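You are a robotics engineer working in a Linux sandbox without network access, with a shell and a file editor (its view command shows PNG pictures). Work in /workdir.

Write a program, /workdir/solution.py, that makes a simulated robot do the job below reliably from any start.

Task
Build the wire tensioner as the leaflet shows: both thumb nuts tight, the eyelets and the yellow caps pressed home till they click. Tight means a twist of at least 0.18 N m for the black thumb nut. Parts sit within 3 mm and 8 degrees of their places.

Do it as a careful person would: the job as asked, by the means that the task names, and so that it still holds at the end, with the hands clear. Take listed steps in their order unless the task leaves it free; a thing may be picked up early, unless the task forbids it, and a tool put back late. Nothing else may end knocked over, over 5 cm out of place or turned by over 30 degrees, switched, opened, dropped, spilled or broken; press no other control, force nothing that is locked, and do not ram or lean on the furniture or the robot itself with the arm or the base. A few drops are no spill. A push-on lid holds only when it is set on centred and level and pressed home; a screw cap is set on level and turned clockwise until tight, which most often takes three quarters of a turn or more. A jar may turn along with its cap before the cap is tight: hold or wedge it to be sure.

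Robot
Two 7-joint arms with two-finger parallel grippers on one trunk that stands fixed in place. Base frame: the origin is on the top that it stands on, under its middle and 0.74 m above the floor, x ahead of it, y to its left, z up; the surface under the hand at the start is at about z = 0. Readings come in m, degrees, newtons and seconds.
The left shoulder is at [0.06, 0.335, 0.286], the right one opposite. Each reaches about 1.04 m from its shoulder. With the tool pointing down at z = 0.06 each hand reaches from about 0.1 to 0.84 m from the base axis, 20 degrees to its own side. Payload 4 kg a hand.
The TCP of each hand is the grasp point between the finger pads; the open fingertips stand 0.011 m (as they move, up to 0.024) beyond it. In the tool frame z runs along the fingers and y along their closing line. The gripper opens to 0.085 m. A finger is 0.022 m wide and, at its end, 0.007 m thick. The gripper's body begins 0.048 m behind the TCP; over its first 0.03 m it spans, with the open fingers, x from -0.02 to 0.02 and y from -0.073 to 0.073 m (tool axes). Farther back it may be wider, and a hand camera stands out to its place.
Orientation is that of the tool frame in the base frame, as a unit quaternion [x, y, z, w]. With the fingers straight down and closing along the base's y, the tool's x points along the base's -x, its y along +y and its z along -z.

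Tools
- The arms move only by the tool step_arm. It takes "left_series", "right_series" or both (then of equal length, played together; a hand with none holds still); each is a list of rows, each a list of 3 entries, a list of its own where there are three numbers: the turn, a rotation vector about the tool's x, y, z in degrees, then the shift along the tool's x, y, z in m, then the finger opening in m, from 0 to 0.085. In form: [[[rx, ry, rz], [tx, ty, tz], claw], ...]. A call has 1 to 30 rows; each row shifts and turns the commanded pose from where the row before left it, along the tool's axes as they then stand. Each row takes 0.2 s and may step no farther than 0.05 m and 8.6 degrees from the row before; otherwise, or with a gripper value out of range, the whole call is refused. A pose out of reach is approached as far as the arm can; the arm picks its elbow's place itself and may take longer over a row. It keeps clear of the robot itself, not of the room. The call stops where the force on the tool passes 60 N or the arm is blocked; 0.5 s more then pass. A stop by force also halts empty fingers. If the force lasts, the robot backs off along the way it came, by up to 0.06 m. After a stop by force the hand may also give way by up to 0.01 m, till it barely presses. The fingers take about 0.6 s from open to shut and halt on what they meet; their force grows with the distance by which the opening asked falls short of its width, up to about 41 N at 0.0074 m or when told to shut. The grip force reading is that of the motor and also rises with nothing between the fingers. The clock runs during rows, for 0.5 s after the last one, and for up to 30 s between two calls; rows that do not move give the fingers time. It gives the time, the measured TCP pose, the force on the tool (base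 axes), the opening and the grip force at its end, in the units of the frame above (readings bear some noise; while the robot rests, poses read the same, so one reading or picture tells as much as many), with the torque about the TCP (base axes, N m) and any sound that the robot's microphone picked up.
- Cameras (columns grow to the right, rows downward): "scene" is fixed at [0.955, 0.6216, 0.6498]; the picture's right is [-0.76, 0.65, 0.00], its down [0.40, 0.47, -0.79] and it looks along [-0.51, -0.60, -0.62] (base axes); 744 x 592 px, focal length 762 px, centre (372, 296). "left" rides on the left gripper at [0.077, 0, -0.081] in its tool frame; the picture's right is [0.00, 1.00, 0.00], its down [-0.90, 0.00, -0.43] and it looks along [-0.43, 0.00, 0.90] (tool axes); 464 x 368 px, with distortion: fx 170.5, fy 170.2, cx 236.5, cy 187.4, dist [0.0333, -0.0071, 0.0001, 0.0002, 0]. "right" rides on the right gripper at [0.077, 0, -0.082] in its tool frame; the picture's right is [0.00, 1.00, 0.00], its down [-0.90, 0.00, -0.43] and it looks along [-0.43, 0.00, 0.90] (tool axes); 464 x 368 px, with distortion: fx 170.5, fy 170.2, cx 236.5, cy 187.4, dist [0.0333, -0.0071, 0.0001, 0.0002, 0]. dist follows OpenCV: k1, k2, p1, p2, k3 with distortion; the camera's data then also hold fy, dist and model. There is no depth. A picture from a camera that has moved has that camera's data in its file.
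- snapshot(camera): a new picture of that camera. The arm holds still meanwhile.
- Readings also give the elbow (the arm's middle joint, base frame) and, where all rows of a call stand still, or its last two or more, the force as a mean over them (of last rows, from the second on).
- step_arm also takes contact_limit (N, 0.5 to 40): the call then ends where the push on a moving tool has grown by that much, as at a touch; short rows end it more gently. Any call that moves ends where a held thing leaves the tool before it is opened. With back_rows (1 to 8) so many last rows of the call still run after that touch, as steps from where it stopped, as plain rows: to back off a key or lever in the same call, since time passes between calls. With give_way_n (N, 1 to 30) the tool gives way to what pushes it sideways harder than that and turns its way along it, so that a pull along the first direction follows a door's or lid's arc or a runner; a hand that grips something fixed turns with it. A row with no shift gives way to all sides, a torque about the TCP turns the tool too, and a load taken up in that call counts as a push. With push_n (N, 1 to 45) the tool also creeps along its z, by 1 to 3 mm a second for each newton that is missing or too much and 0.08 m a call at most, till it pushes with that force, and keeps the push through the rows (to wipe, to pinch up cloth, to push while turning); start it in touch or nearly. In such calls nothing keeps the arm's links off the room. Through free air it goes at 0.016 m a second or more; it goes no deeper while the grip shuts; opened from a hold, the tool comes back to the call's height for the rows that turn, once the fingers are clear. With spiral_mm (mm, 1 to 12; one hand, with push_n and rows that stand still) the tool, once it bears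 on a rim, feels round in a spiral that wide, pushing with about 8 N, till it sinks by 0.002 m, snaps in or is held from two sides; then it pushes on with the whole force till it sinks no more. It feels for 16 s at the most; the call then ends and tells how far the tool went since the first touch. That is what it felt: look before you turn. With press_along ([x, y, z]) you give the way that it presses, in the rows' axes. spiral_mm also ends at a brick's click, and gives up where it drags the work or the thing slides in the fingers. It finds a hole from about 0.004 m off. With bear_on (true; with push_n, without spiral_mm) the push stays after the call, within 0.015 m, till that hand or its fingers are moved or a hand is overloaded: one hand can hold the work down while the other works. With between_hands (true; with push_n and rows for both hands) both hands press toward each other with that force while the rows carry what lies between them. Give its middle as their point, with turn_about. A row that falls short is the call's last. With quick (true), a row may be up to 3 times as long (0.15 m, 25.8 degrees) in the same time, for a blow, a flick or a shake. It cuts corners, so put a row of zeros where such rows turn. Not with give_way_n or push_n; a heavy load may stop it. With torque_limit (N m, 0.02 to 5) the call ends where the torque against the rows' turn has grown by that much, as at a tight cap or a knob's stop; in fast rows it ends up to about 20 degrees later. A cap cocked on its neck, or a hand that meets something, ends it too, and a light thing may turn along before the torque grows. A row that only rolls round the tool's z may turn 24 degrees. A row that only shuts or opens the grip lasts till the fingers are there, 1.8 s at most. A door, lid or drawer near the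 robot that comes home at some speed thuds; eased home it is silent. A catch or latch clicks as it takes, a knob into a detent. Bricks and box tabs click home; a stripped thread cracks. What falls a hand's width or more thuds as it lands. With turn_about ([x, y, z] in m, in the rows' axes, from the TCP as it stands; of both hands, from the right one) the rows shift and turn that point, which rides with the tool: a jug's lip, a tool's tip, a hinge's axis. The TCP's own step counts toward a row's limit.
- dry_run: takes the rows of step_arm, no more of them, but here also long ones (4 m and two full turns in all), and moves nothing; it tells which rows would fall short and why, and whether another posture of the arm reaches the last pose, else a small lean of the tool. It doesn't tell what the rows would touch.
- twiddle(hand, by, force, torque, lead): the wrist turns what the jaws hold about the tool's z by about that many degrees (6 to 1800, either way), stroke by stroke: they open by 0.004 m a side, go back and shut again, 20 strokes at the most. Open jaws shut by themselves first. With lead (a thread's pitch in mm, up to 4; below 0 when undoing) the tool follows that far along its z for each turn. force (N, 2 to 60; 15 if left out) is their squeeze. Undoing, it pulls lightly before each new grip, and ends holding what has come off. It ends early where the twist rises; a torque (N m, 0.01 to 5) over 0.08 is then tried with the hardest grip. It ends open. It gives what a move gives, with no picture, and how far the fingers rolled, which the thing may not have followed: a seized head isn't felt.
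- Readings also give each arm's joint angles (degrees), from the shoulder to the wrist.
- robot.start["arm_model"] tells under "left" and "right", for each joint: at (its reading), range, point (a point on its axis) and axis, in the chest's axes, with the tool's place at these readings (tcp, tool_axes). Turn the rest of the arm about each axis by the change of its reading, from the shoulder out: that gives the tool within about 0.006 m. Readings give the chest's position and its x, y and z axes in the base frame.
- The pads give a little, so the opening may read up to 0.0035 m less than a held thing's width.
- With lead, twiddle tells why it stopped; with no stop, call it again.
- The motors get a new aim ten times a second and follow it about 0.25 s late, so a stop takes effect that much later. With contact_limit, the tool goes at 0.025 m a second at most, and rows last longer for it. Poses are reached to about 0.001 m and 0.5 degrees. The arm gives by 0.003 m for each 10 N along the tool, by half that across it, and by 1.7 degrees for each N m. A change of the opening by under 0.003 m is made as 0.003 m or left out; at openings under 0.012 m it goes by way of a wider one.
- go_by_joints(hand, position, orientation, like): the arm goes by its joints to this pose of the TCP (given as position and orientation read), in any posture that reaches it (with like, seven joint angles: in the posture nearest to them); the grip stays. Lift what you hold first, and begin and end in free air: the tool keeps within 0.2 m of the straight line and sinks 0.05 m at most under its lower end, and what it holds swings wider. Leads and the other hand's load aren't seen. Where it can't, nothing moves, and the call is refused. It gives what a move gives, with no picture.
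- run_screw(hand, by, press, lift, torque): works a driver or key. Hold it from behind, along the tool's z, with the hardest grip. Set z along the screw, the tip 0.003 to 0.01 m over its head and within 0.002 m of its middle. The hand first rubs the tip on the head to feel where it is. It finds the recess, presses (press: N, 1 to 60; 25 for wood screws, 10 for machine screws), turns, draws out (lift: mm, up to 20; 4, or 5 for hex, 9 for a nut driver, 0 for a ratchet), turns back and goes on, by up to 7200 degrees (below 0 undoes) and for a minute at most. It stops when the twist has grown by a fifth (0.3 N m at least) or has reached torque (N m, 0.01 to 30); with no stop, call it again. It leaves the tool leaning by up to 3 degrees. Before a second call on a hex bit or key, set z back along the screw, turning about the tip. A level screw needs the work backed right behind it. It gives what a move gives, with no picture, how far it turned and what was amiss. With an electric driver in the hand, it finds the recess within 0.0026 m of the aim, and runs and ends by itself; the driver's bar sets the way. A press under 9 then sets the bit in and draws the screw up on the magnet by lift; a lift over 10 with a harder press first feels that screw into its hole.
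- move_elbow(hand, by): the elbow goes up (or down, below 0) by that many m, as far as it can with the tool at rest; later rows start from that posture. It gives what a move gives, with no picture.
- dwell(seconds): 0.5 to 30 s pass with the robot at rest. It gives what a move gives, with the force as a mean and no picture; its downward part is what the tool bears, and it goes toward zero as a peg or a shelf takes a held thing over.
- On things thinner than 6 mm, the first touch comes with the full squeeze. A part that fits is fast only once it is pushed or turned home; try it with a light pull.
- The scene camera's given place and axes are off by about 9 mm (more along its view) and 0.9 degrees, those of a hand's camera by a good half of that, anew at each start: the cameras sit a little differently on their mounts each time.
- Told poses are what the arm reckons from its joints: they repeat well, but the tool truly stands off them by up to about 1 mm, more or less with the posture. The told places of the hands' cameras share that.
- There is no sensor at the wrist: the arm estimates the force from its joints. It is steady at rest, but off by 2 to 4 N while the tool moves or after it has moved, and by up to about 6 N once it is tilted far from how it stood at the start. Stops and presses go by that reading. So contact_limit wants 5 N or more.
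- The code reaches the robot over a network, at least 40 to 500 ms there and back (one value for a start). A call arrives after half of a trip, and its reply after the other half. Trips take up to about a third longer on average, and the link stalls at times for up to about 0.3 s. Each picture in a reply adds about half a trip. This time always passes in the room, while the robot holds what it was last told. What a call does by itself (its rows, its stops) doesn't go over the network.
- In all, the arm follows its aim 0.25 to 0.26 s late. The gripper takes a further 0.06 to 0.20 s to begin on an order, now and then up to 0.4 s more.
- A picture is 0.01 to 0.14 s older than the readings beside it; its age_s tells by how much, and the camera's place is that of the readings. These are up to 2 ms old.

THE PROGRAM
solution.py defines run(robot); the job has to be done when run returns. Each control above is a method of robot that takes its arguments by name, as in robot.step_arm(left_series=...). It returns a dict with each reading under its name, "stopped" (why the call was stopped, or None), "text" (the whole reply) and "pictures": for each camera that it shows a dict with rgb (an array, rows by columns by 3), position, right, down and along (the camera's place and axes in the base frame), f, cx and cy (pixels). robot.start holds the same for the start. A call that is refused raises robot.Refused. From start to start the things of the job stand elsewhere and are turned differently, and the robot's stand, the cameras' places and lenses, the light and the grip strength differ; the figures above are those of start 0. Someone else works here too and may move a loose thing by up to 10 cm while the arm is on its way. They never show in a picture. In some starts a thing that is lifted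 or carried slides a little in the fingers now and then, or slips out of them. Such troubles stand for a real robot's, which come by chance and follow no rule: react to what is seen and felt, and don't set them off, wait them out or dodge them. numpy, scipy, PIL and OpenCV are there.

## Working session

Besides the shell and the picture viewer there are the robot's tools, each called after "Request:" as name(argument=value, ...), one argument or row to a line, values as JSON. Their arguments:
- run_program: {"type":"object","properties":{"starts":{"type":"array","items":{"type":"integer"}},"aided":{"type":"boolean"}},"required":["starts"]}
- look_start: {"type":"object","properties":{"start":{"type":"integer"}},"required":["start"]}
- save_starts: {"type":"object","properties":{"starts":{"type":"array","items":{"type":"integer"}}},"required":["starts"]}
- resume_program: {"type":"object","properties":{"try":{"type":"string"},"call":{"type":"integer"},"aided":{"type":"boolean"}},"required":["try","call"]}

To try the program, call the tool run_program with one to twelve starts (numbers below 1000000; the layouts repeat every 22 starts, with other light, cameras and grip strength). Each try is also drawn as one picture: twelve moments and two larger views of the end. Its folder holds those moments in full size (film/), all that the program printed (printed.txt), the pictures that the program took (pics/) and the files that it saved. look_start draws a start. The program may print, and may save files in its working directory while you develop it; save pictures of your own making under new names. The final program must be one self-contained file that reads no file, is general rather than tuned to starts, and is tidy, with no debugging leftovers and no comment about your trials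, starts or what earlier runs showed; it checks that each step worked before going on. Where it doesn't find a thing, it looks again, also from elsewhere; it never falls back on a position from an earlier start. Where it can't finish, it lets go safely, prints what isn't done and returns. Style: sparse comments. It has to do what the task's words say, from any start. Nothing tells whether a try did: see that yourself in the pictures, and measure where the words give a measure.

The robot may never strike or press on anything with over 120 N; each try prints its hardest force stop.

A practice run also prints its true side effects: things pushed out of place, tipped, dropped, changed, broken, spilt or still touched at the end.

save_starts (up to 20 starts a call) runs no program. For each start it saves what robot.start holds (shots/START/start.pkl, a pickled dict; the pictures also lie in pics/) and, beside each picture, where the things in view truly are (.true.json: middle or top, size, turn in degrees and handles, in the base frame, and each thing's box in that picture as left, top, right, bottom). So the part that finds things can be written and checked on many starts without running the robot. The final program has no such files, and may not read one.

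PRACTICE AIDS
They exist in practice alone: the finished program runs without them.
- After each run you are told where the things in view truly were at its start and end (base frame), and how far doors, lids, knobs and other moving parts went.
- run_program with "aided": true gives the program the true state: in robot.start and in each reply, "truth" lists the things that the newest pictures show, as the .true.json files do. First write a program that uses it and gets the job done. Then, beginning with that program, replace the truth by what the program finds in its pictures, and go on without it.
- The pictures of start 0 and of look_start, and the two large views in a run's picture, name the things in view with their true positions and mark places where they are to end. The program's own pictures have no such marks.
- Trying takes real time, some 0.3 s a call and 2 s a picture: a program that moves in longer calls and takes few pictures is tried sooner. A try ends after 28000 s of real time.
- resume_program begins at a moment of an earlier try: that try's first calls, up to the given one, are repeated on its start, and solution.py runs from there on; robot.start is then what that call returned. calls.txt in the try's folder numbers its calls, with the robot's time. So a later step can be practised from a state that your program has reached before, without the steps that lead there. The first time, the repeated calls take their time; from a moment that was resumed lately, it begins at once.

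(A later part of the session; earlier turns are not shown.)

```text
truly, at the start (base frame, m): tensioner plate middle [0.245, 0.15, 0.029], turned -90.0 degrees; steel pressure disc middle [0.036, 0.234, 0.004], turned 176.0 degrees; white wiper pad middle [0.169, 0.376, 0.005], turned -160.0 degrees; white wiper pad middle [0.301, 0.425, 0.005], turned 149.0 degrees; steel pressure disc middle [0.372, 0.184, 0.004], turned -166.0 degrees; tension wheel middle [0.381, 0.453, 0.008], turned 48.0 degrees; orange dancer arm middle [0.288, -0.104, 0.016], turned 123.0 degrees; pink guide pulley middle [0.279, -0.241, 0.006], turned 148.0 degrees; pink guide pulley middle [0.058, -0.085, 0.006], turned -3.0 degrees; black thumb nut middle [0.493, 0.167, 0.008], turned -84.0 degrees; black thumb nut middle [0.423, -0.056, 0.008], turned -34.0 degrees; yellow retaining cap middle [0.462, 0.114, 0.007], turned 18.0 degrees; yellow retaining cap middle [0.434, 0.176, 0.007], turned -16.0 degrees; yellow retaining cap middle [0.345, 0.136, 0.007], turned -69.0 degrees; red wire eyelet middle [0.079, 0.125, 0.007], turned -114.0 degrees; red wire eyelet middle [0.16, -0.071, 0.007], turned -120.0 degrees
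truly, at the end (base frame, m): tensioner plate middle [0.245, 0.15, 0.029], turned -90.0 degrees; steel pressure disc middle [0.036, 0.234, 0.004], turned 176.0 degrees; white wiper pad middle [0.169, 0.376, 0.005], turned -160.0 degrees; white wiper pad middle [0.301, 0.425, 0.005], turned 149.0 degrees; steel pressure disc middle [0.372, 0.184, 0.004], turned -166.0 degrees; tension wheel middle [0.381, 0.453, 0.008], turned 48.0 degrees; orange dancer arm middle [0.288, -0.104, 0.016], turned 123.0 degrees; pink guide pulley middle [0.279, -0.241, 0.006], turned 148.0 degrees; pink guide pulley middle [0.058, -0.085, 0.006], turned -3.0 degrees; black thumb nut middle [0.493, 0.167, 0.008], turned -84.0 degrees; black thumb nut middle [0.423, -0.056, 0.008], turned -34.0 degrees; yellow retaining cap middle [0.462, 0.114, 0.007], turned 18.0 degrees; yellow retaining cap middle [0.434, 0.176, 0.007], turned -16.0 degrees; yellow retaining cap middle [0.345, 0.136, 0.007], turned -69.0 degrees; red wire eyelet middle [0.21, 0.282, 0.023], turned 91.0 degrees; red wire eyelet middle [0.231, 0.32, 0.007], turned -152.0 degrees
[163] the eyelet in the IN slot has not stayed on
[175] found no eyelet that can be taken and fitted
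[228] the eyelet slipped out of the fingers
[312] * dropped the eyelet (229,243,178 h-125 t17)
[314] the eyelet slipped out of the fingers
[352] the eyelet is not where it was
[512] the eyelet in the IN slot does not go on
[602] the eyelet in the IN slot does not go on
[703] found no eyelet that can be taken and fitted
[734] found no eyelet that can be taken and fitted
[765] found no eyelet that can be taken and fitted
[795] found no eyelet that can be taken and fitted
[828] found no eyelet that can be taken and fitted
[858] found no eyelet that can be taken and fitted
[892] found no eyelet that can be taken and fitted
[922] found no eyelet that can be taken and fitted
[953] found no eyelet that can be taken and fitted
[983] found no eyelet that can be taken and fitted
[1016] found no eyelet that can be taken and fitted
[1047] found no eyelet that can be taken and fitted
[1081] found no eyelet that can be taken and fitted
[1112] found no eyelet that can be taken and fitted
[1145] found no eyelet that can be taken and fitted
[1178] found no eyelet that can be taken and fitted
[1208] found no eyelet that can be taken and fitted
[1238] found no eyelet that can be taken and fitted
[1272] found no eyelet that can be taken and fitted
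[1302] found no eyelet that can be taken and fitted
[1332] found no eyelet that can be taken and fitted
[1365] found no eyelet that can be taken and fitted
[1395] found no eyelet that can be taken and fitted
[1427] found no eyelet that can be taken and fitted
[1437] not done: eyelet in the OUT slot, lower steel disc, lower pad, upper pad, upper steel disc, tension wheel, thumb nut over the discs, thumb nut over the wheel, dancer arm, pulley on the plate, pulley on the dancer arm, cap over the plate pulley, cap on the pivot, cap on the dancer arm

start 123: the program ran to its end; ended at 2080 s after 1091 calls; force stops 0; side effects: none; picture: runs/037_start123/film.png
truly, at the start (base frame, m): tensioner plate middle [0.295, -0.05, 0.029], turned -90.0 degrees; steel pressure disc middle [0.448, -0.014, 0.004], turned 139.0 degrees; white wiper pad middle [0.297, 0.226, 0.005], turned -11.0 degrees; white wiper pad middle [0.49, 0.202, 0.005], turned 94.0 degrees; steel pressure disc middle [0.304, 0.305, 0.004], turned 35.0 degrees; tension wheel middle [0.383, 0.295, 0.008], turned -105.0 degrees; orange dancer arm middle [0.186, -0.418, 0.016], turned 89.0 degrees; pink guide pulley middle [0.339, -0.318, 0.006], turned -44.0 degrees; pink guide pulley middle [0.044, -0.148, 0.006], turned -153.0 degrees; black thumb nut middle [0.091, 0.126, 0.008], turned -58.0 degrees; black thumb nut middle [0.42, 0.11, 0.008], turned 59.0 degrees; yellow retaining cap middle [0.522, -0.229, 0.007], turned -173.0 degrees; yellow retaining cap middle [0.253, -0.422, 0.007], turned -147.0 degrees; red wire eyelet middle [0.5, -0.298, 0.007], turned -151.0 degrees; red wire eyelet middle [0.15, 0.061, 0.007], turned -32.0 degrees; leaflet middle [0.673,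 -0.039, 0.133], turned -93.0 degrees
truly, at the end (base frame, m): tensioner plate middle [0.295, -0.05, 0.029], turned -90.0 degrees; tension wheel middle [0.325, -0.038, 0.022], turned 0.0 degrees; orange dancer arm middle [0.306, -0.134, 0.028], turned -147.0 degrees; pink guide pulley middle [0.253, -0.08, 0.02], turned -45.0 degrees; pink guide pulley middle [0.269, -0.158, 0.029], turned 163.0 degrees; black thumb nut middle [0.325, -0.038, 0.039], turned 99.0 degrees; yellow retaining cap middle [0.269, -0.158, 0.042], turned 84.0 degrees; yellow retaining cap middle [0.253, -0.08, 0.033], turned 133.0 degrees; yellow retaining cap middle [0.34, -0.112, 0.029], turned -128.0 degrees; red wire eyelet middle [0.346, -0.182, 0.023], turned 90.0 degrees
[227] the fingers missed the disc
[285] * dropped the pad (260,25,149 h61 t0)
[287] the pad slipped out of the fingers
[311] the lower pad has not stayed on
[455] the disc is not where it was
[583] * dropped the wheel (358,35,124 h49 t0)
[585] the wheel slipped out of the fingers
[1478] no clear way for the left arm
[1771] * dropped the cap (339,-111,128 h-60 t0)
[1773] the cap slipped out of the fingers
[1788] the cap on the pivot has not stayed on
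[1854] * dropped the cap (363,-94,159 h-56 t-0)
[1856] the cap slipped out of the fingers
[2079] the tensioner is built

start 124: the program ran to its end; ended at 415 s after 311 calls; force stops 0; side effects: none; picture: runs/037_start124/film.png
truly, at the start (base frame, m): tensioner plate middle [0.45, -0.055, 0.029], turned 0.0 degrees; steel pressure disc middle [0.151, 0.114, 0.004], turned 105.0 degrees; white wiper pad middle [0.382, 0.057, 0.005], turned 167.0 degrees; white wiper pad middle [0.424, 0.144, 0.005], turned 154.0 degrees; steel pressure disc middle [0.194, -0.16, 0.004], turned 58.0 degrees; tension wheel middle [0.208, 0.02, 0.008], turned 175.0 degrees; orange dancer arm middle [0.72, -0.27, 0.016], turned 44.0 degrees; pink guide pulley middle [0.517, 0.166, 0.006], turned -19.0 degrees; pink guide pulley middle [0.719, 0.042, 0.006], turned 129.0 degrees; black thumb nut middle [0.26, 0.124, 0.008], turned 110.0 degrees; black thumb nut middle [0.432, -0.215, 0.008], turned -164.0 degrees; yellow retaining cap middle [0.613, 0.131, 0.007], turned 112.0 degrees; yellow retaining cap middle [0.441, 0.054, 0.007], turned -121.0 degrees; yellow retaining cap middle [0.89, 0.046, 0.007], turned -71.0 degrees; red wire eyelet middle [0.709, 0.173, 0.007], turned 87.0 degrees; red wire eyelet middle [0.359, 0.114, 0.007], turned -32.0 degrees
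truly, at the end (base frame, m): tensioner plate middle [0.45, -0.055, 0.029], turned 0.0 degrees; steel pressure disc middle [0.151, 0.114, 0.004], turned 105.0 degrees; white wiper pad middle [0.375, -0.09, 0.037], turned 162.0 degrees; white wiper pad middle [0.375, -0.09, 0.027], turned 126.0 degrees; steel pressure disc middle [0.375, -0.089, 0.018], turned 74.0 degrees; tension wheel middle [0.208, 0.02, 0.008], turned 175.0 degrees; orange dancer arm middle [0.72, -0.27, 0.016], turned 44.0 degrees; pink guide pulley middle [0.517, 0.166, 0.006], turned -19.0 degrees; pink guide pulley middle [0.719, 0.042, 0.006], turned 129.0 degrees; black thumb nut middle [0.26, 0.124, 0.008], turned 110.0 degrees; black thumb nut middle [0.432, -0.215, 0.008], turned -164.0 degrees; yellow retaining cap middle [0.613, 0.131, 0.007], turned 112.0 degrees; yellow retaining cap middle [0.441, 0.054, 0.007], turned -121.0 degrees; red wire eyelet middle [0.582, -0.005, 0.023], turned 0.0 degrees; red wire eyelet middle [0.318, -0.09, 0.023], turned 1.0 degrees
[87] * dropped the eyelet (360,-60,118 h7 t-0)
[89] the eyelet slipped out of the fingers
[283] * dropped the pad (385,-54,137 h-59 t-0)
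[285] the pad slipped out of the fingers
[415] no clear way for the left arm
[415] no clear way for the left arm
[415] no clear way for the left arm
[415] no clear way for the left arm
[415] no clear way for the left arm
[415] no clear way for the left arm
[415] no clear way for the left arm
[415] no clear way for the left arm
[415] no clear way for the left arm
[415] no clear way for the left arm
[415] no clear way for the left arm
[415] no clear way for the left arm
[415] no clear way for the left arm
[415] no clear way for the left arm
[415] no clear way for the left arm
[415] no clear way for the left arm
[415] no clear way for the left arm
[415] no clear way for the left arm
[415] no clear way for the left arm
[415] no clear way for the left arm
[415] no clear way for the left arm
[415] no clear way for the left arm
[415] no clear way for the left arm
[415] no clear way for the left arm
[415] not done: upper steel disc, tension wheel, thumb nut over the discs, thumb nut over the wheel, dancer arm, pulley on the plate, pulley on the dancer arm, cap over the plate pulley, cap on the pivot, cap on the dancer arm

start 111: the program ran to its end; ended at 1303 s after 795 calls; force stops 0; side effects: none; picture: runs/037_start111/film.png
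truly, at the start (base frame, m): tensioner plate middle [0.295, 0.1, 0.029], turned -90.0 degrees; steel pressure disc middle [0.435, 0.176, 0.004], turned -158.0 degrees; white wiper pad middle [0.121, 0.131, 0.005], turned 15.0 degrees; white wiper pad middle [0.489, 0.397, 0.005], turned -39.0 degrees; steel pressure disc middle [0.091, 0.203, 0.004], turned 168.0 degrees; tension wheel middle [0.217, 0.344, 0.008], turned -173.0 degrees; orange dancer arm middle [0.231, -0.269, 0.016], turned 177.0 degrees; pink guide pulley middle [0.444, -0.285, 0.006], turned -130.0 degrees; pink guide pulley middle [0.465, -0.145, 0.006], turned 60.0 degrees; black thumb nut middle [0.327, 0.299, 0.008], turned -24.0 degrees; black thumb nut middle [0.403, 0.316, 0.008], turned 42.0 degrees; yellow retaining cap middle [0.276, -0.116, 0.007], turned 60.0 degrees; yellow retaining cap middle [0.495, 0.092, 0.007], turned -30.0 degrees; yellow retaining cap middle [0.112, 0.054, 0.007], turned -131.0 degrees; red wire eyelet middle [0.45, 0.195, 0.012], turned 45.0 degrees; red wire eyelet middle [0.426, -0.214, 0.007], turned 58.0 degrees
truly, at the end (base frame, m): tensioner plate middle [0.295, 0.1, 0.029], turned -90.0 degrees; steel pressure disc middle [0.26, 0.175, 0.018], turned -143.0 degrees; white wiper pad middle [0.26, 0.175, 0.027], turned -1.0 degrees; white wiper pad middle [0.26, 0.174, 0.037], turned -92.0 degrees; steel pressure disc middle [0.26, 0.174, 0.046], turned -102.0 degrees; tension wheel middle [0.325, 0.112, 0.022], turned 173.0 degrees; orange dancer arm middle [0.306, 0.015, 0.028], turned -147.0 degrees; pink guide pulley middle [0.269, -0.008, 0.029], turned -83.0 degrees; pink guide pulley middle [0.253, 0.07, 0.02], turned 90.0 degrees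; black thumb nut middle [0.26, 0.175, 0.058], turned -41.0 degrees; black thumb nut middle [0.325, 0.112, 0.039], turned 83.0 degrees; yellow retaining cap middle [0.34, 0.038, 0.029], turned 100.0 degrees; yellow retaining cap middle [0.269, -0.008, 0.042], turned 144.0 degrees; red wire eyelet middle [0.345, -0.032, 0.023], turned 88.0 degrees; red wire eyelet middle [0.26, 0.232, 0.023], turned -92.0 degrees
[64] the fingers missed the eyelet
[160] the eyelet needs another grip
[171] the eyelet is not where it was
[232] * dropped the eyelet (341,-49,114 h-62 t-4)
[234] the eyelet slipped out of the fingers
[784] * dropped the nut (355,118,127 h56 t0)
[786] the nut slipped out of the fingers
[1056] the lever needs another grip
[1190] * dropped the cap (321,-27,116 h-51 t-0)
[1192] the cap slipped out of the fingers
[1303] the tensioner is built

start 116: the program ran to its end; ended at 2287 s after 1761 calls; force stops 0; side effects: none; picture: runs/037_start116/film.png
truly, at the start (base frame, m): tensioner plate middle [0.3, -0.022, 0.029], turned -102.0 degrees; steel pressure disc middle [0.353, 0.288, 0.004], turned 14.0 degrees; white wiper pad middle [0.155, 0.131, 0.005], turned -37.0 degrees; white wiper pad middle [0.291, 0.347, 0.005], turned 96.0 degrees; steel pressure disc middle [0.478, 0.233, 0.004], turned -176.0 degrees; tension wheel middle [0.402, 0.37, 0.008], turned -169.0 degrees; orange dancer arm middle [0.208, -0.289, 0.016], turned -156.0 degrees; pink guide pulley middle [0.148, -0.043, 0.006], turned 102.0 degrees; pink guide pulley middle [0.463, -0.147, 0.006], turned 170.0 degrees; black thumb nut middle [0.529, 0.22, 0.008], turned 90.0 degrees; black thumb nut middle [0.282, 0.254, 0.008], turned 96.0 degrees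; yellow retaining cap middle [0.497, 0.019, 0.007], turned -119.0 degrees; yellow retaining cap middle [0.529, -0.019, 0.007], turned -32.0 degrees; yellow retaining cap middle [0.347, -0.314, 0.007], turned -81.0 degrees; red wire eyelet middle [0.464, -0.229, 0.007], turned -56.0 degrees; red wire eyelet middle [0.505, -0.091, 0.007], turned 20.0 degrees
truly, at the end (base frame, m): tensioner plate middle [0.3, -0.023, 0.029], turned -102.0 degrees; steel pressure disc middle [0.282, 0.057, 0.018], turned 15.0 degrees; white wiper pad middle [0.282, 0.057, 0.027], turned -157.0 degrees; white wiper pad middle [0.281, 0.057, 0.037], turned 134.0 degrees; steel pressure disc middle [0.282, 0.058, 0.046], turned -142.0 degrees; tension wheel middle [0.332, -0.017, 0.022], turned -104.0 degrees; orange dancer arm middle [0.294, -0.109, 0.028], turned -157.0 degrees; pink guide pulley middle [0.253, -0.043, 0.02], turned 120.0 degrees; pink guide pulley middle [0.254, -0.126, 0.029], turned 44.0 degrees; black thumb nut middle [0.281, 0.058, 0.058], turned 179.0 degrees; black thumb nut middle [0.332, -0.017, 0.039], turned -156.0 degrees; yellow retaining cap middle [0.322, -0.051, 0.02], turned 168.0 degrees; yellow retaining cap middle [0.332, -0.093, 0.029], turned -38.0 degrees; yellow retaining cap middle [0.253, -0.044, 0.033], turned -78.0 degrees; red wire eyelet middle [0.293, 0.114, 0.024], turned -102.0 degrees; red wire eyelet middle [0.323, -0.162, 0.023], turned -101.0 degrees
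[66] the fingers missed the eyelet
[116] * dropped the eyelet (376,53,112 h-69 t-3)
[118] the eyelet slipped out of the fingers
[240] * dropped the disc (331,171,134 h60 t-0)
[242] the disc slipped out of the fingers
[267] the disc is not where it was
[423] * dropped the pad (282,59,202 h64 t0)
[424] the pad slipped out of the fingers
[443] the lower pad has not stayed on
[598] * dropped the nut (282,58,155 h34 t0)
[600] the nut slipped out of the fingers
[608] the thumb nut over the discs has not stayed on
[1144] * dropped the lever (305,-136,119 h24 t-0)
[1146] the lever slipped out of the fingers
[1269] * dropped the cap (321,-56,126 h-53 t1)
[1270] the cap slipped out of the fingers
[1284] * dropped the cap (254,-44,189 h-56 t0)
[1286] the cap slipped out of the fingers
[1305] the cap over the plate pulley has not stayed on
[1341] the cap does not look as it should
[1393] found no cap that can be taken and fitted
[1422] found no cap that can be taken and fitted
[1449] found no cap that can be taken and fitted
[1477] found no cap that can be taken and fitted
[1617] found no cap that can be taken and fitted
[1647] found no cap that can be taken and fitted
[1676] found no cap that can be taken and fitted
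[1705] found no cap that can be taken and fitted
[1734] found no cap that can be taken and fitted
[1762] found no cap that can be taken and fitted
[1790] found no cap that can be taken and fitted
[1819] found no cap that can be taken and fitted
[1848] found no cap that can be taken and fitted
[1876] found no cap that can be taken and fitted
[1906] found no cap that can be taken and fitted
[1935] found no cap that can be taken and fitted
[1963] found no cap that can be taken and fitted
[1991] found no cap that can be taken and fitted
[2019] found no cap that can be taken and fitted
[2047] found no cap that can be taken and fitted
[2075] found no cap that can be taken and fitted
[2103] found no cap that can be taken and fitted
[2131] found no cap that can be taken and fitted
[2159] found no cap that can be taken and fitted
[2188] found no cap that can be taken and fitted
[2218] found no cap that can be taken and fitted
[2251] found no cap that can be taken and fitted
[2279] found no cap that can be taken and fitted
[2287] not done: cap on the dancer arm
```

```bash
cd /workdir; wc -l src/*.py; cat build.sh; ls; ls runs | tail -30
```

```text
  350 src/a_geometry.py
  418 src/b_vision.py
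  291 src/c_arm.py
  132 src/d_bench.py
  730 src/e_job.py
 1921 total
#!/bin/sh
cd /workdir; cat src/a_geometry.py src/b_vision.py src/c_arm.py src/d_bench.py src/e_job.py > vt.py
if [ "$1" = dev ]; then cat vt.py devlog.py > solution.py; elif [ "$1" = clean ]; then cp vt.py solution.py; fi
a.png
am.py
ba.py
bg
build.sh
cal11.pkl
caps.pkl
cs.py
det.pkl
det.txt
devlog.py
e.txt
e1.py
e2.py
e3.py
e4.py
e4h.py
e5.py
e6.py
e7.py
e8.py
e9.py
ed.py
exp1.py
exp2.py
exp3.py
eye.py
eyz.py
f0.txt
f1.txt
fake.py
fall.txt
fk.sh
l0.txt
l1.txt
l15.txt
l17.txt
l2.txt
l21.txt
l3.txt
ld.py
lie.py
lie_t.py
log.txt
m.png
mont.py
ns.py
p.py
p1.py
pics
put.py
rect.py
rp.py
runs
shim.py
shots
smp.py
smp_cache.pkl
solution.py
src
src_ctx7
src_ctx8
src_ctx9
src_old
start0
summ.py
t1.py
t2.py
t_15.py
t_15b.py
t_15c.py
t_3.py
t_57.py
t_c1.py
t_c2.py
t_c3.py
t_c4.py
t_d1.py
t_d2.py
t_dbg.py
t_det.py
t_e.py
t_feas.py
t_fix.py
t_g.py
t_h.py
t_l17.py
t_leaf.py
t_load.py
t_n.py
t_n2.py
t_over.py
t_pl.py
t_pl2.py
t_r.py
t_rep.py
t_sight.py
t_slip.py
t_t.py
t_tone.py
t_v.py
t_w.py
t_way.py
t_way2.py
t_why.py
tr.py
v
vis0.py
vt.py
vw.py
x1.py
x2.py
x3.py
x4.py
x5.py
xl.py
031_start79
031_start80
031_start82
033_start82
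034_start82
035_start0
035_start2
035_start5
036_start0
036_start1
036_start2
036_start3
036_start4
036_start5
036_start6
036_start7
036_start8
036_start9
037_start111
037_start112
037_start116
037_start118
037_start123
037_start124
037_start126
037_start127
037_start128
037_start129
037_start130
037_start131
```

```bash
cd /workdir; cat src/a_geometry.py
```

```text
"""Builds the wire tensioner: finds the plate and the parts with the cameras and fits them in the leaflet's order."""
from collections import Counter
from contextlib import suppress
from dataclasses import dataclass, field, replace
from itertools import chain as concatenated, product

import cv2
import numpy as np
from numpy.linalg import inv, norm
from scipy.linalg import block_diag
from scipy.ndimage import binary_fill_holes
from scipy.spatial import Delaunay
from scipy.spatial.transform import Rotation

MM = 1e-3
cv2.setNumThreads(1)


class Retry(Exception):
    """An attempt went wrong in a way that a fresh one may mend."""


# ---------------------------------------------------------------- frames and solids

def frame(x=0., y=0., z=0., yaw=0., pitch=0., roll=0.):
    x, y, z, yaw, pitch, roll = np.broadcast_arrays(x, y, z, yaw, pitch, roll)
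    angles = np.stack([yaw, pitch, roll], -1).reshape(-1, 3)
    T = np.tile(np.eye(4), x.shape + (1, 1))
    T[..., :3, :3] = Rotation.from_euler('ZYX', angles, degrees=True).as_matrix().reshape(x.shape + (3, 3))
    T[..., :3, 3] = np.stack([x, y, z], -1)
    return T


def frame_from(position, axes):
    T = frame(*position)
    T[:3, :3] = Rotation.from_matrix(np.transpose(axes)).as_matrix()
    return T


def tool_frame(x, y, z, heading, tilt):
    """Fingers down, camera toward `heading`; a positive `tilt` swings the fingers that way."""
    return frame(x, y, z, heading, -np.asarray(tilt), 180.)


def nudge(twist):
    T = np.eye(4)
    T[:3, :3], T[:3, 3] = cv2.Rodrigues(np.asarray(twist[3:], float))[0], twist[:3]
    return T


def raised(T, dz):
    T = T.copy()
    T[..., 2, 3] += dz
    return T


def carry(T, points):
    return points @ np.swapaxes(T[..., :3, :3], -1, -2) + T[..., None, :3, 3]


def turn(A, B):
    """Rotation vector from A to B in A's axes, in degrees."""
    return Rotation.from_matrix(np.swapaxes(A[..., :3, :3], -1, -2) @ B[..., :3, :3]).as_rotvec(degrees=True)


def gap(A, B):
    return norm(A[..., :3, 3] - B[..., :3, 3], axis=-1)


def between(A, B, share):
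    return A @ nudge(np.r_[(inv(A) @ B)[:3, 3], np.radians(turn(A, B))] * share)


def yaw_of(T):
    return np.degrees(np.arctan2(T[..., 1, 0], T[..., 0, 0]))


def grid(*axes):
    return [a.ravel() for a in np.meshgrid(*axes)]


def block(x, y, length, width, bottom, top):
    """Prisms are (x, y, half length, half width, corner radius, bottom, top); given in mm."""
    return np.array([x, y, length / 2, width / 2, 0, bottom, top]) * MM


def cylinder(x, y, radius, bottom, top):
    return np.array([x, y, 0, 0, radius, bottom, top]) * MM


def distance(prism, points):
    x, y, half_length, half_width, radius, bottom, top = prism.astype(points.dtype)
    a, b = abs(points[..., 0] - x) - half_length, abs(points[..., 1] - y) - half_width
    side = np.sqrt(np.maximum(a, 0) ** 2 + np.maximum(b, 0) ** 2) + np.minimum(np.maximum(a, b), 0) - radius
    end = np.maximum(bottom - points[..., 2], points[..., 2] - top)
    return np.sqrt(np.maximum(side, 0) ** 2 + np.maximum(end, 0) ** 2) + np.minimum(np.maximum(side, end), 0)


def distance_to(solids, points):
    """Distance of each point from the nearest of the solids, each (pose, prisms, margin)."""
    flat = points.reshape(-1, 3).astype(np.float32)
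    nearest = np.ones(len(flat), np.float32)
    for pose, prisms, margin in solids:
        local = np.asfortranarray(carry(inv(pose).astype(np.float32), flat))
        for prism in prisms:
            nearest = np.minimum(nearest, distance(prism, local) - np.float32(margin))
    return nearest.reshape(points.shape[:-1])


def rim(prism, tone, count=32):
    """Samples of a prism's top edge: point, outward normal, height of the side, colour step inward."""
    x, y, half_length, half_width, radius, bottom, top = prism
    if radius:
        angle = np.arange(count) * 2 * np.pi / count
        normals = np.c_[np.cos(angle), np.sin(angle)]
        points = radius * normals
    else:
        points, normals = [], []
        for normal in np.array([(1, 0), (0, 1), (-1, 0), (0, -1)]):
            half = np.array([half_length, half_width])
            along = normal[::-1] * half
            n = max(2, round(count * norm(along) / half.sum() / 2))
            points += [normal * half + along * t for t in np.linspace(-1, 1, n + 2)[1:-1]]
            normals += [normal] * n
    ones = np.ones((len(points), 1))
    return np.c_[np.add(points, (x, y)), top * ones, normals, 0 * ones, (top - bottom) * ones, ones * tone]


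def ring(x, y, radius, height, tone, count=32):
    return rim(cylinder(x, y, radius, height, height), tone, count)


def corners(prisms):
    points = []
    for x, y, half_length, half_width, radius, bottom, top in prisms:
        flat = ring(0, 0, radius / MM, 0, LIGHT, 24)[:, :2] if radius else np.c_[tuple(grid([-1, 1], [-1, 1]))] * (half_length, half_width)
        points += [np.c_[flat + (x, y), np.full(len(flat), z)] for z in (bottom, top)]
    return np.vstack(points)


def silhouette(prisms, tone, count=32):
    edges = []
    for prism in prisms:
        edge = rim(prism, tone, count)
        beside = edge[:, :3] + (edge[:, 3:6] - (0, 0, 1)) * .3 * MM
        edges.append(edge[np.all([distance(other, beside) > 0 for other in prisms], axis=0)])
    return np.vstack(edges)


# ---------------------------------------------------------------- grips

def tip_length(opening):
    """How far the fingertips stand beyond the TCP."""
    return np.sqrt(.057 ** 2 - (opening / 2 - .006) ** 2) - .033


@dataclass
class Grip:
    """The tool's pose in a part's frame, the width between the fingers there, and how the part is put down."""
    pose: np.ndarray
    width: float
    penalty: float
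    rest: np.ndarray = field(default_factory=frame)

    @property
    def opening(self):
        return self.width + 13 * MM


def grips(width, tilts=(0,), headings=(0,), x=0., floor=1.7, penalty=0.):
    """Grips round the upright line through `x`, the pads' lowest corner at `floor`; given in mm."""
    found = []
    for heading, tilt in zip(*grid(headings, tilts)):
        sine, cosine = np.sin(np.radians(tilt)), np.cos(np.radians(tilt))
        tips = frame(x * MM, yaw=heading) @ tool_frame(13 * MM * sine * cosine, 0, (floor + 11 * abs(sine)) * MM, 0, tilt)
        found.append(Grip(tips @ frame(z=-tip_length(width * MM)), width * MM, penalty + (tilt / 50) ** 2))
    return found


def pushes(top):
    """Shut fingertips flat on a part's top, or, where the hand has to lean, their lowest edge on its middle."""
    leaning = [grips(1, [tilt], x=x, floor=top, penalty=10.)[0] for tilt, x in ((-20, -6.2), (20, 6.2), (35, 2.9))]
    return grips(1, floor=top) + leaning


def righting_grips(kind, pose):
    """Grips on a part that lies askew. Turning the hand about their closing line stands it up, or nearly;
    where that can't be done at once, it is first put down on its side in a free place."""
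    leans = np.arange(-100, 101, 10)
    leans = leans[(abs(leans) < min(10 + 12 * kind.width * MM / kind.height, 45)) | (abs(leans) >= 80) & (pose[2, 2] < .3)]
    tilt, depth, side, lean = grid(range(-180, 180, 10), (-2, 0, 2, 4, 7), range(-12, 13, 3), leans)
    tips, hull = tool_frame(0, 0, 0, 0, tilt) @ frame(side * MM, 0, depth * MM), corners(kind.prisms)
    upward = np.degrees(np.arctan2(pose[2, 1], pose[2, 0]))
    pinches = [(frame(x * MM, 0, (bottom + top) / 2 * MM, heading + upward * kind.is_round), top - bottom, width, 0)
               for x, bottom, top, heading, width in kind.pinches]
    if abs(pose[2, 2]) < .5:
        by_faces = frame(z=kind.height / 2, yaw=upward if kind.is_round else 90 * round(upward / 90), pitch=90) @ frame(yaw=90)
        pinches.append((by_faces, kind.width, kind.height / MM, 9))
    found = {}
    for (n, (pinch, length, width, dislike)), back in product(enumerate(pinches), (0, 180)):
        pinch = pinch @ frame(yaw=back)
        line = carry(inv(tips), np.linspace(-.5, .5, 15)[:, None] * (0, 0, length * MM)) / MM
        held = ((abs(line[..., 0]) < 11) & (line[..., 2] < 0)).mean(1)
        rests = frame(yaw=yaw_of(pinch), pitch=lean) @ frame_from((0, 0, 0), pinch[:3, :3])
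        rests = raised(rests, -carry(rests, hull)[..., 2].min(1))
        taken, put = pose @ pinch @ tips, rests @ pinch @ tips
        spare = taken[:, 2, 3] - 11 * MM * abs(taken[:, 2, 0]) - carry(pose, hull)[:, 2].min()
        hover = np.maximum(1.7 * MM - put[:, 2, 3] + 11 * MM * abs(put[:, 2, 0]), 0)
        able = ((held * length > 4.5) & (spare > 1.5 * MM) & (hover < 5 * MM) & (taken[:, 2, 2] < -.55)
                & (put[:, 2, 2] < -.55) & (put[:, 2, 0] > -.55))
        penalty = (dislike + 3 * (1 - held) + np.minimum((lean / 20) ** 2, 8 + abs(abs(lean) - 90) / 10) + hover / MM / 2
                   + 1.5 * put[:, 2, 0] ** 2 + 6 * taken[:, 2, 1] ** 2)
        for i in sorted(np.flatnonzero(able), key=lambda i: -penalty[i]):
            tool = pinch @ tips[i] @ frame(z=-tip_length(width * MM))
            found[n, back, tilt[i], depth[i]] = Grip(tool, width * MM, penalty[i], raised(rests[i], hover[i]))
    return list(found.values())


# ---------------------------------------------------------------- the parts (mm), each lying on z = 0

ON_GROUND, LIGHT, STEEL, DARK = (1, -.7, -.3), (1, 0, 0), (1, -.4, -.2), (-.7, -.3, 0)
BLUE_ON_GREEN, WHITE_ON_BLUE, WHITE_ON_RED = (0, -1, 1), (.6, .4, 0), (0, .5, .5)
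TILTS = (-30, -15, 0, 15, 25, 35, 45, 55)


@dataclass
class Kind:
    """`turns` leave the part looking the same; it is fitted in a `fitting` grip and may be moved in a `moving` one.
    To tell how it lies: the `body` that shows its colour, and dark or steel `marks` (x, z, the side they face).
    `pinches` (x, bottom, top, heading, width) are upright lines across which it can be held however it lies."""
    colour: str
    length: float
    width: float
    prisms: list
    outline: np.ndarray
    turns: np.ndarray
    fitting: list
    moving: list
    body: list
    marks: list
    pinches: list
    reversible: bool

    @property
    def height(self):
        return self.prisms[0][6]

    @property
    def is_round(self):
        return self.length == self.width


def bore(x, top):
    return [(x, 0, -1), (x, top, 1)]


def round_kind(colour, diameter, height, tone, floor=1.7, hub=0):
    prisms = [cylinder(0, 0, diameter / 2, hub, height)] + [cylinder(0, 0, 7, 0, hub)] * bool(hub)
    moving = grips(diameter, TILTS, floor=floor) + grips(diameter, headings=(0, 180), x=6.5, floor=floor, penalty=1.)
    return Kind(colour, diameter, diameter, prisms, ring(0, 0, diameter / 2, height, tone), frame(yaw=np.arange(0, 360, 15)),
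                grips(diameter, floor=floor), moving, prisms, bore(0, height), [(0, hub, height, 0, diameter)], not hub)


def eyelet_kind():
    prisms = [block(-4, 0, 32, 22, .5, 12.5), block(16, 0, 8, 11, 4, 9)]
    outline = np.vstack([silhouette(prisms[:1], ON_GROUND), silhouette(prisms, ON_GROUND, 10)[-6:],
                         ring(-10, 0, 7, 13, WHITE_ON_RED, 16)])
    # The fingers point toward the tongue, so that a quarter turn brings it down with the hand still above the plate.
    fitting = (grips(22, (45, 50, 55, 58), x=-4, penalty=-1.) + grips(22, (-30, -35, -40), [180], x=-6))
    moving = (grips(22, TILTS, (0, 180), x=-4) + grips(40, TILTS, (90, 270), penalty=.5)
              + grips(22, (0, 15), (0, 180), x=-4, floor=9, penalty=2.5))
    return Kind('red', 32, 22, prisms, outline, frame(z=np.array([0, 13 * MM]), roll=[0, 180]), fitting, moving,
                prisms[:1], bore(-14.5, 13) + bore(-5.5, 13) + [(18, 6.5, 0)], [(-4, 0, 13, 0, 22), (0, 3, 10, 90, 40)], True)


def lever_kind():
    body = [block(1, 0, 85, 16, 0, 8), cylinder(-41.5, 0, 10, 0, 10), cylinder(LEVER_PIN, 0, 8, 0, 11)]
    outline = np.vstack([silhouette(body, ON_GROUND, 28), ring(-41.5, 0, 3.5, 10, DARK, 12),
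                         ring(-11.5, 0, 3.2, 8, DARK, 12)])
    moving = [grip for x in (-17, 0, 20) for grip in grips(16, TILTS, (0, 180), x=x, penalty=abs(x) / 100)]
    moving += grips(6, TILTS, range(0, 360, 30), x=LEVER_PIN, floor=13.5, penalty=2.)
    marks = bore(-41.5, 10) + bore(-11.5, 8) + [(LEVER_PIN, z, 0) for z in (20, 28)]
    pinches = [(x, 0, 8, 0, 16) for x in (-17, 0, 20)] + [(LEVER_PIN, 19, 32, 90, 6)]
    return Kind('orange', 103, 16, body + [cylinder(LEVER_PIN, 0, 3, 0, 32)], outline, frame()[None],
                grips(16, headings=(0, 180), x=-18), moving, body, marks, pinches, False)


LEVER_PIN, THREAD_PITCH = 43.5, 1.
KINDS = {
    'eyelet': eyelet_kind(),
    'disc': replace(round_kind('plain', 36, 8, STEEL), body=[cylinder(0, 0, 18, 7, 8)]),
    'pad': round_kind('plain', 36, 10, LIGHT, floor=2.5),
    'wheel': round_kind('plain', 56, 16, LIGHT),
    'nut': round_kind('plain', 26, 16, ON_GROUND, hub=7),
    'lever': lever_kind(),
    'pulley': round_kind('pink', 32, 12, LIGHT),
    'cap': replace(round_kind('yellow', 16, 14, LIGHT), marks=[(0, 0, -1)], reversible=False),
}
LOOKALIKE, CLICKING = ('disc', 'pad'), ('eyelet', 'cap')

PLATE_TOP = 12 * MM
POST_A, POST_B, POST_C, PIVOT, STOP_PIN = (-75, -35), (-12, 30), (30, -42), (62, 45), (79.2, 20.4)
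PLATE = [block(0, 0, 300, 150, 0, 12), cylinder(*POST_A, 3, 0, 58.5), cylinder(*POST_B, 5, 0, 38.5),
         cylinder(*POST_C, 3, 0, 34), cylinder(*PIVOT, 3, 0, 30), cylinder(*STOP_PIN, 2.5, 0, 20)]
LABELS = [block(-95, 58, 85, 14.3, 12, 12), block(-132, -60, 16.3, 10.6, 12, 12), block(108, 66, 22.6, 10.6, 12, 12)]
PLATE_OUTLINE = np.vstack([rim(PLATE[0], BLUE_ON_GREEN, 120)]
                          + [rim(label, WHITE_ON_BLUE, n) for label, n in zip(LABELS, (36, 12, 12))])

LEAFLET_WIDTH, LEAFLET_DEPTH, LEAFLET_FACE, LEAFLET_SLOPE = 420, 193, 323, 55


@dataclass(eq=False)
class Step:
    """`seat` is the part's final pose on the plate or the lever; it meets its post `entry` above that
    and comes to rest `rest` above it, before it is pressed or screwed home."""
    name: str
    kind: str
    seat: np.ndarray
    entry: float
    rest: float = 0.
    on_lever: bool = False


def on_post(name, kind, post, bottom, tip, rest=0., on_lever=False):
    return Step(name, kind, frame(post[0] * MM, post[1] * MM, bottom * MM), (tip - bottom) * MM, rest * MM, on_lever)


def in_slot(name, x, y):
    return Step(name, 'eyelet', frame((x - 6.5) * MM, y * MM, 23 * MM, pitch=90), 9 * MM, 4 * MM)


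LEVER_SEAT = frame(PIVOT[0] * MM, PIVOT[1] * MM, PLATE_TOP, -55) @ frame(41.5 * MM)
STEPS = [
    in_slot('eyelet in the IN slot', -132, -35),
    in_slot('eyelet in the OUT slot', 132, 50),
    on_post('lower steel disc', 'disc', POST_A, 14, 58.5),
    on_post('lower pad', 'pad', POST_A, 22, 58.5),
    on_post('upper pad', 'pad', POST_A, 32, 58.5),
    on_post('upper steel disc', 'disc', POST_A, 42, 58.5),
    on_post('tension wheel', 'wheel', POST_B, 14, 38.5),
    on_post('thumb nut over the discs', 'nut', POST_A, 50, 58.5, 6),
    on_post('thumb nut over the wheel', 'nut', POST_B, 30, 38.5, 6),
    Step('dancer arm', 'lever', LEVER_SEAT, 18 * MM),
    on_post('pulley on the plate', 'pulley', POST_C, 14, 34),
    on_post('pulley on the dancer arm', 'pulley', (LEVER_PIN, 0), 11, 32, on_lever=True),
    on_post('cap over the plate pulley', 'cap', POST_C, 26, 34, 1.6),
    on_post('cap on the pivot', 'cap', PIVOT, 22, 30, 1.6),
    on_post('cap on the dancer arm', 'cap', (LEVER_PIN, 0), 23, 32, 1.6, on_lever=True),
]
```

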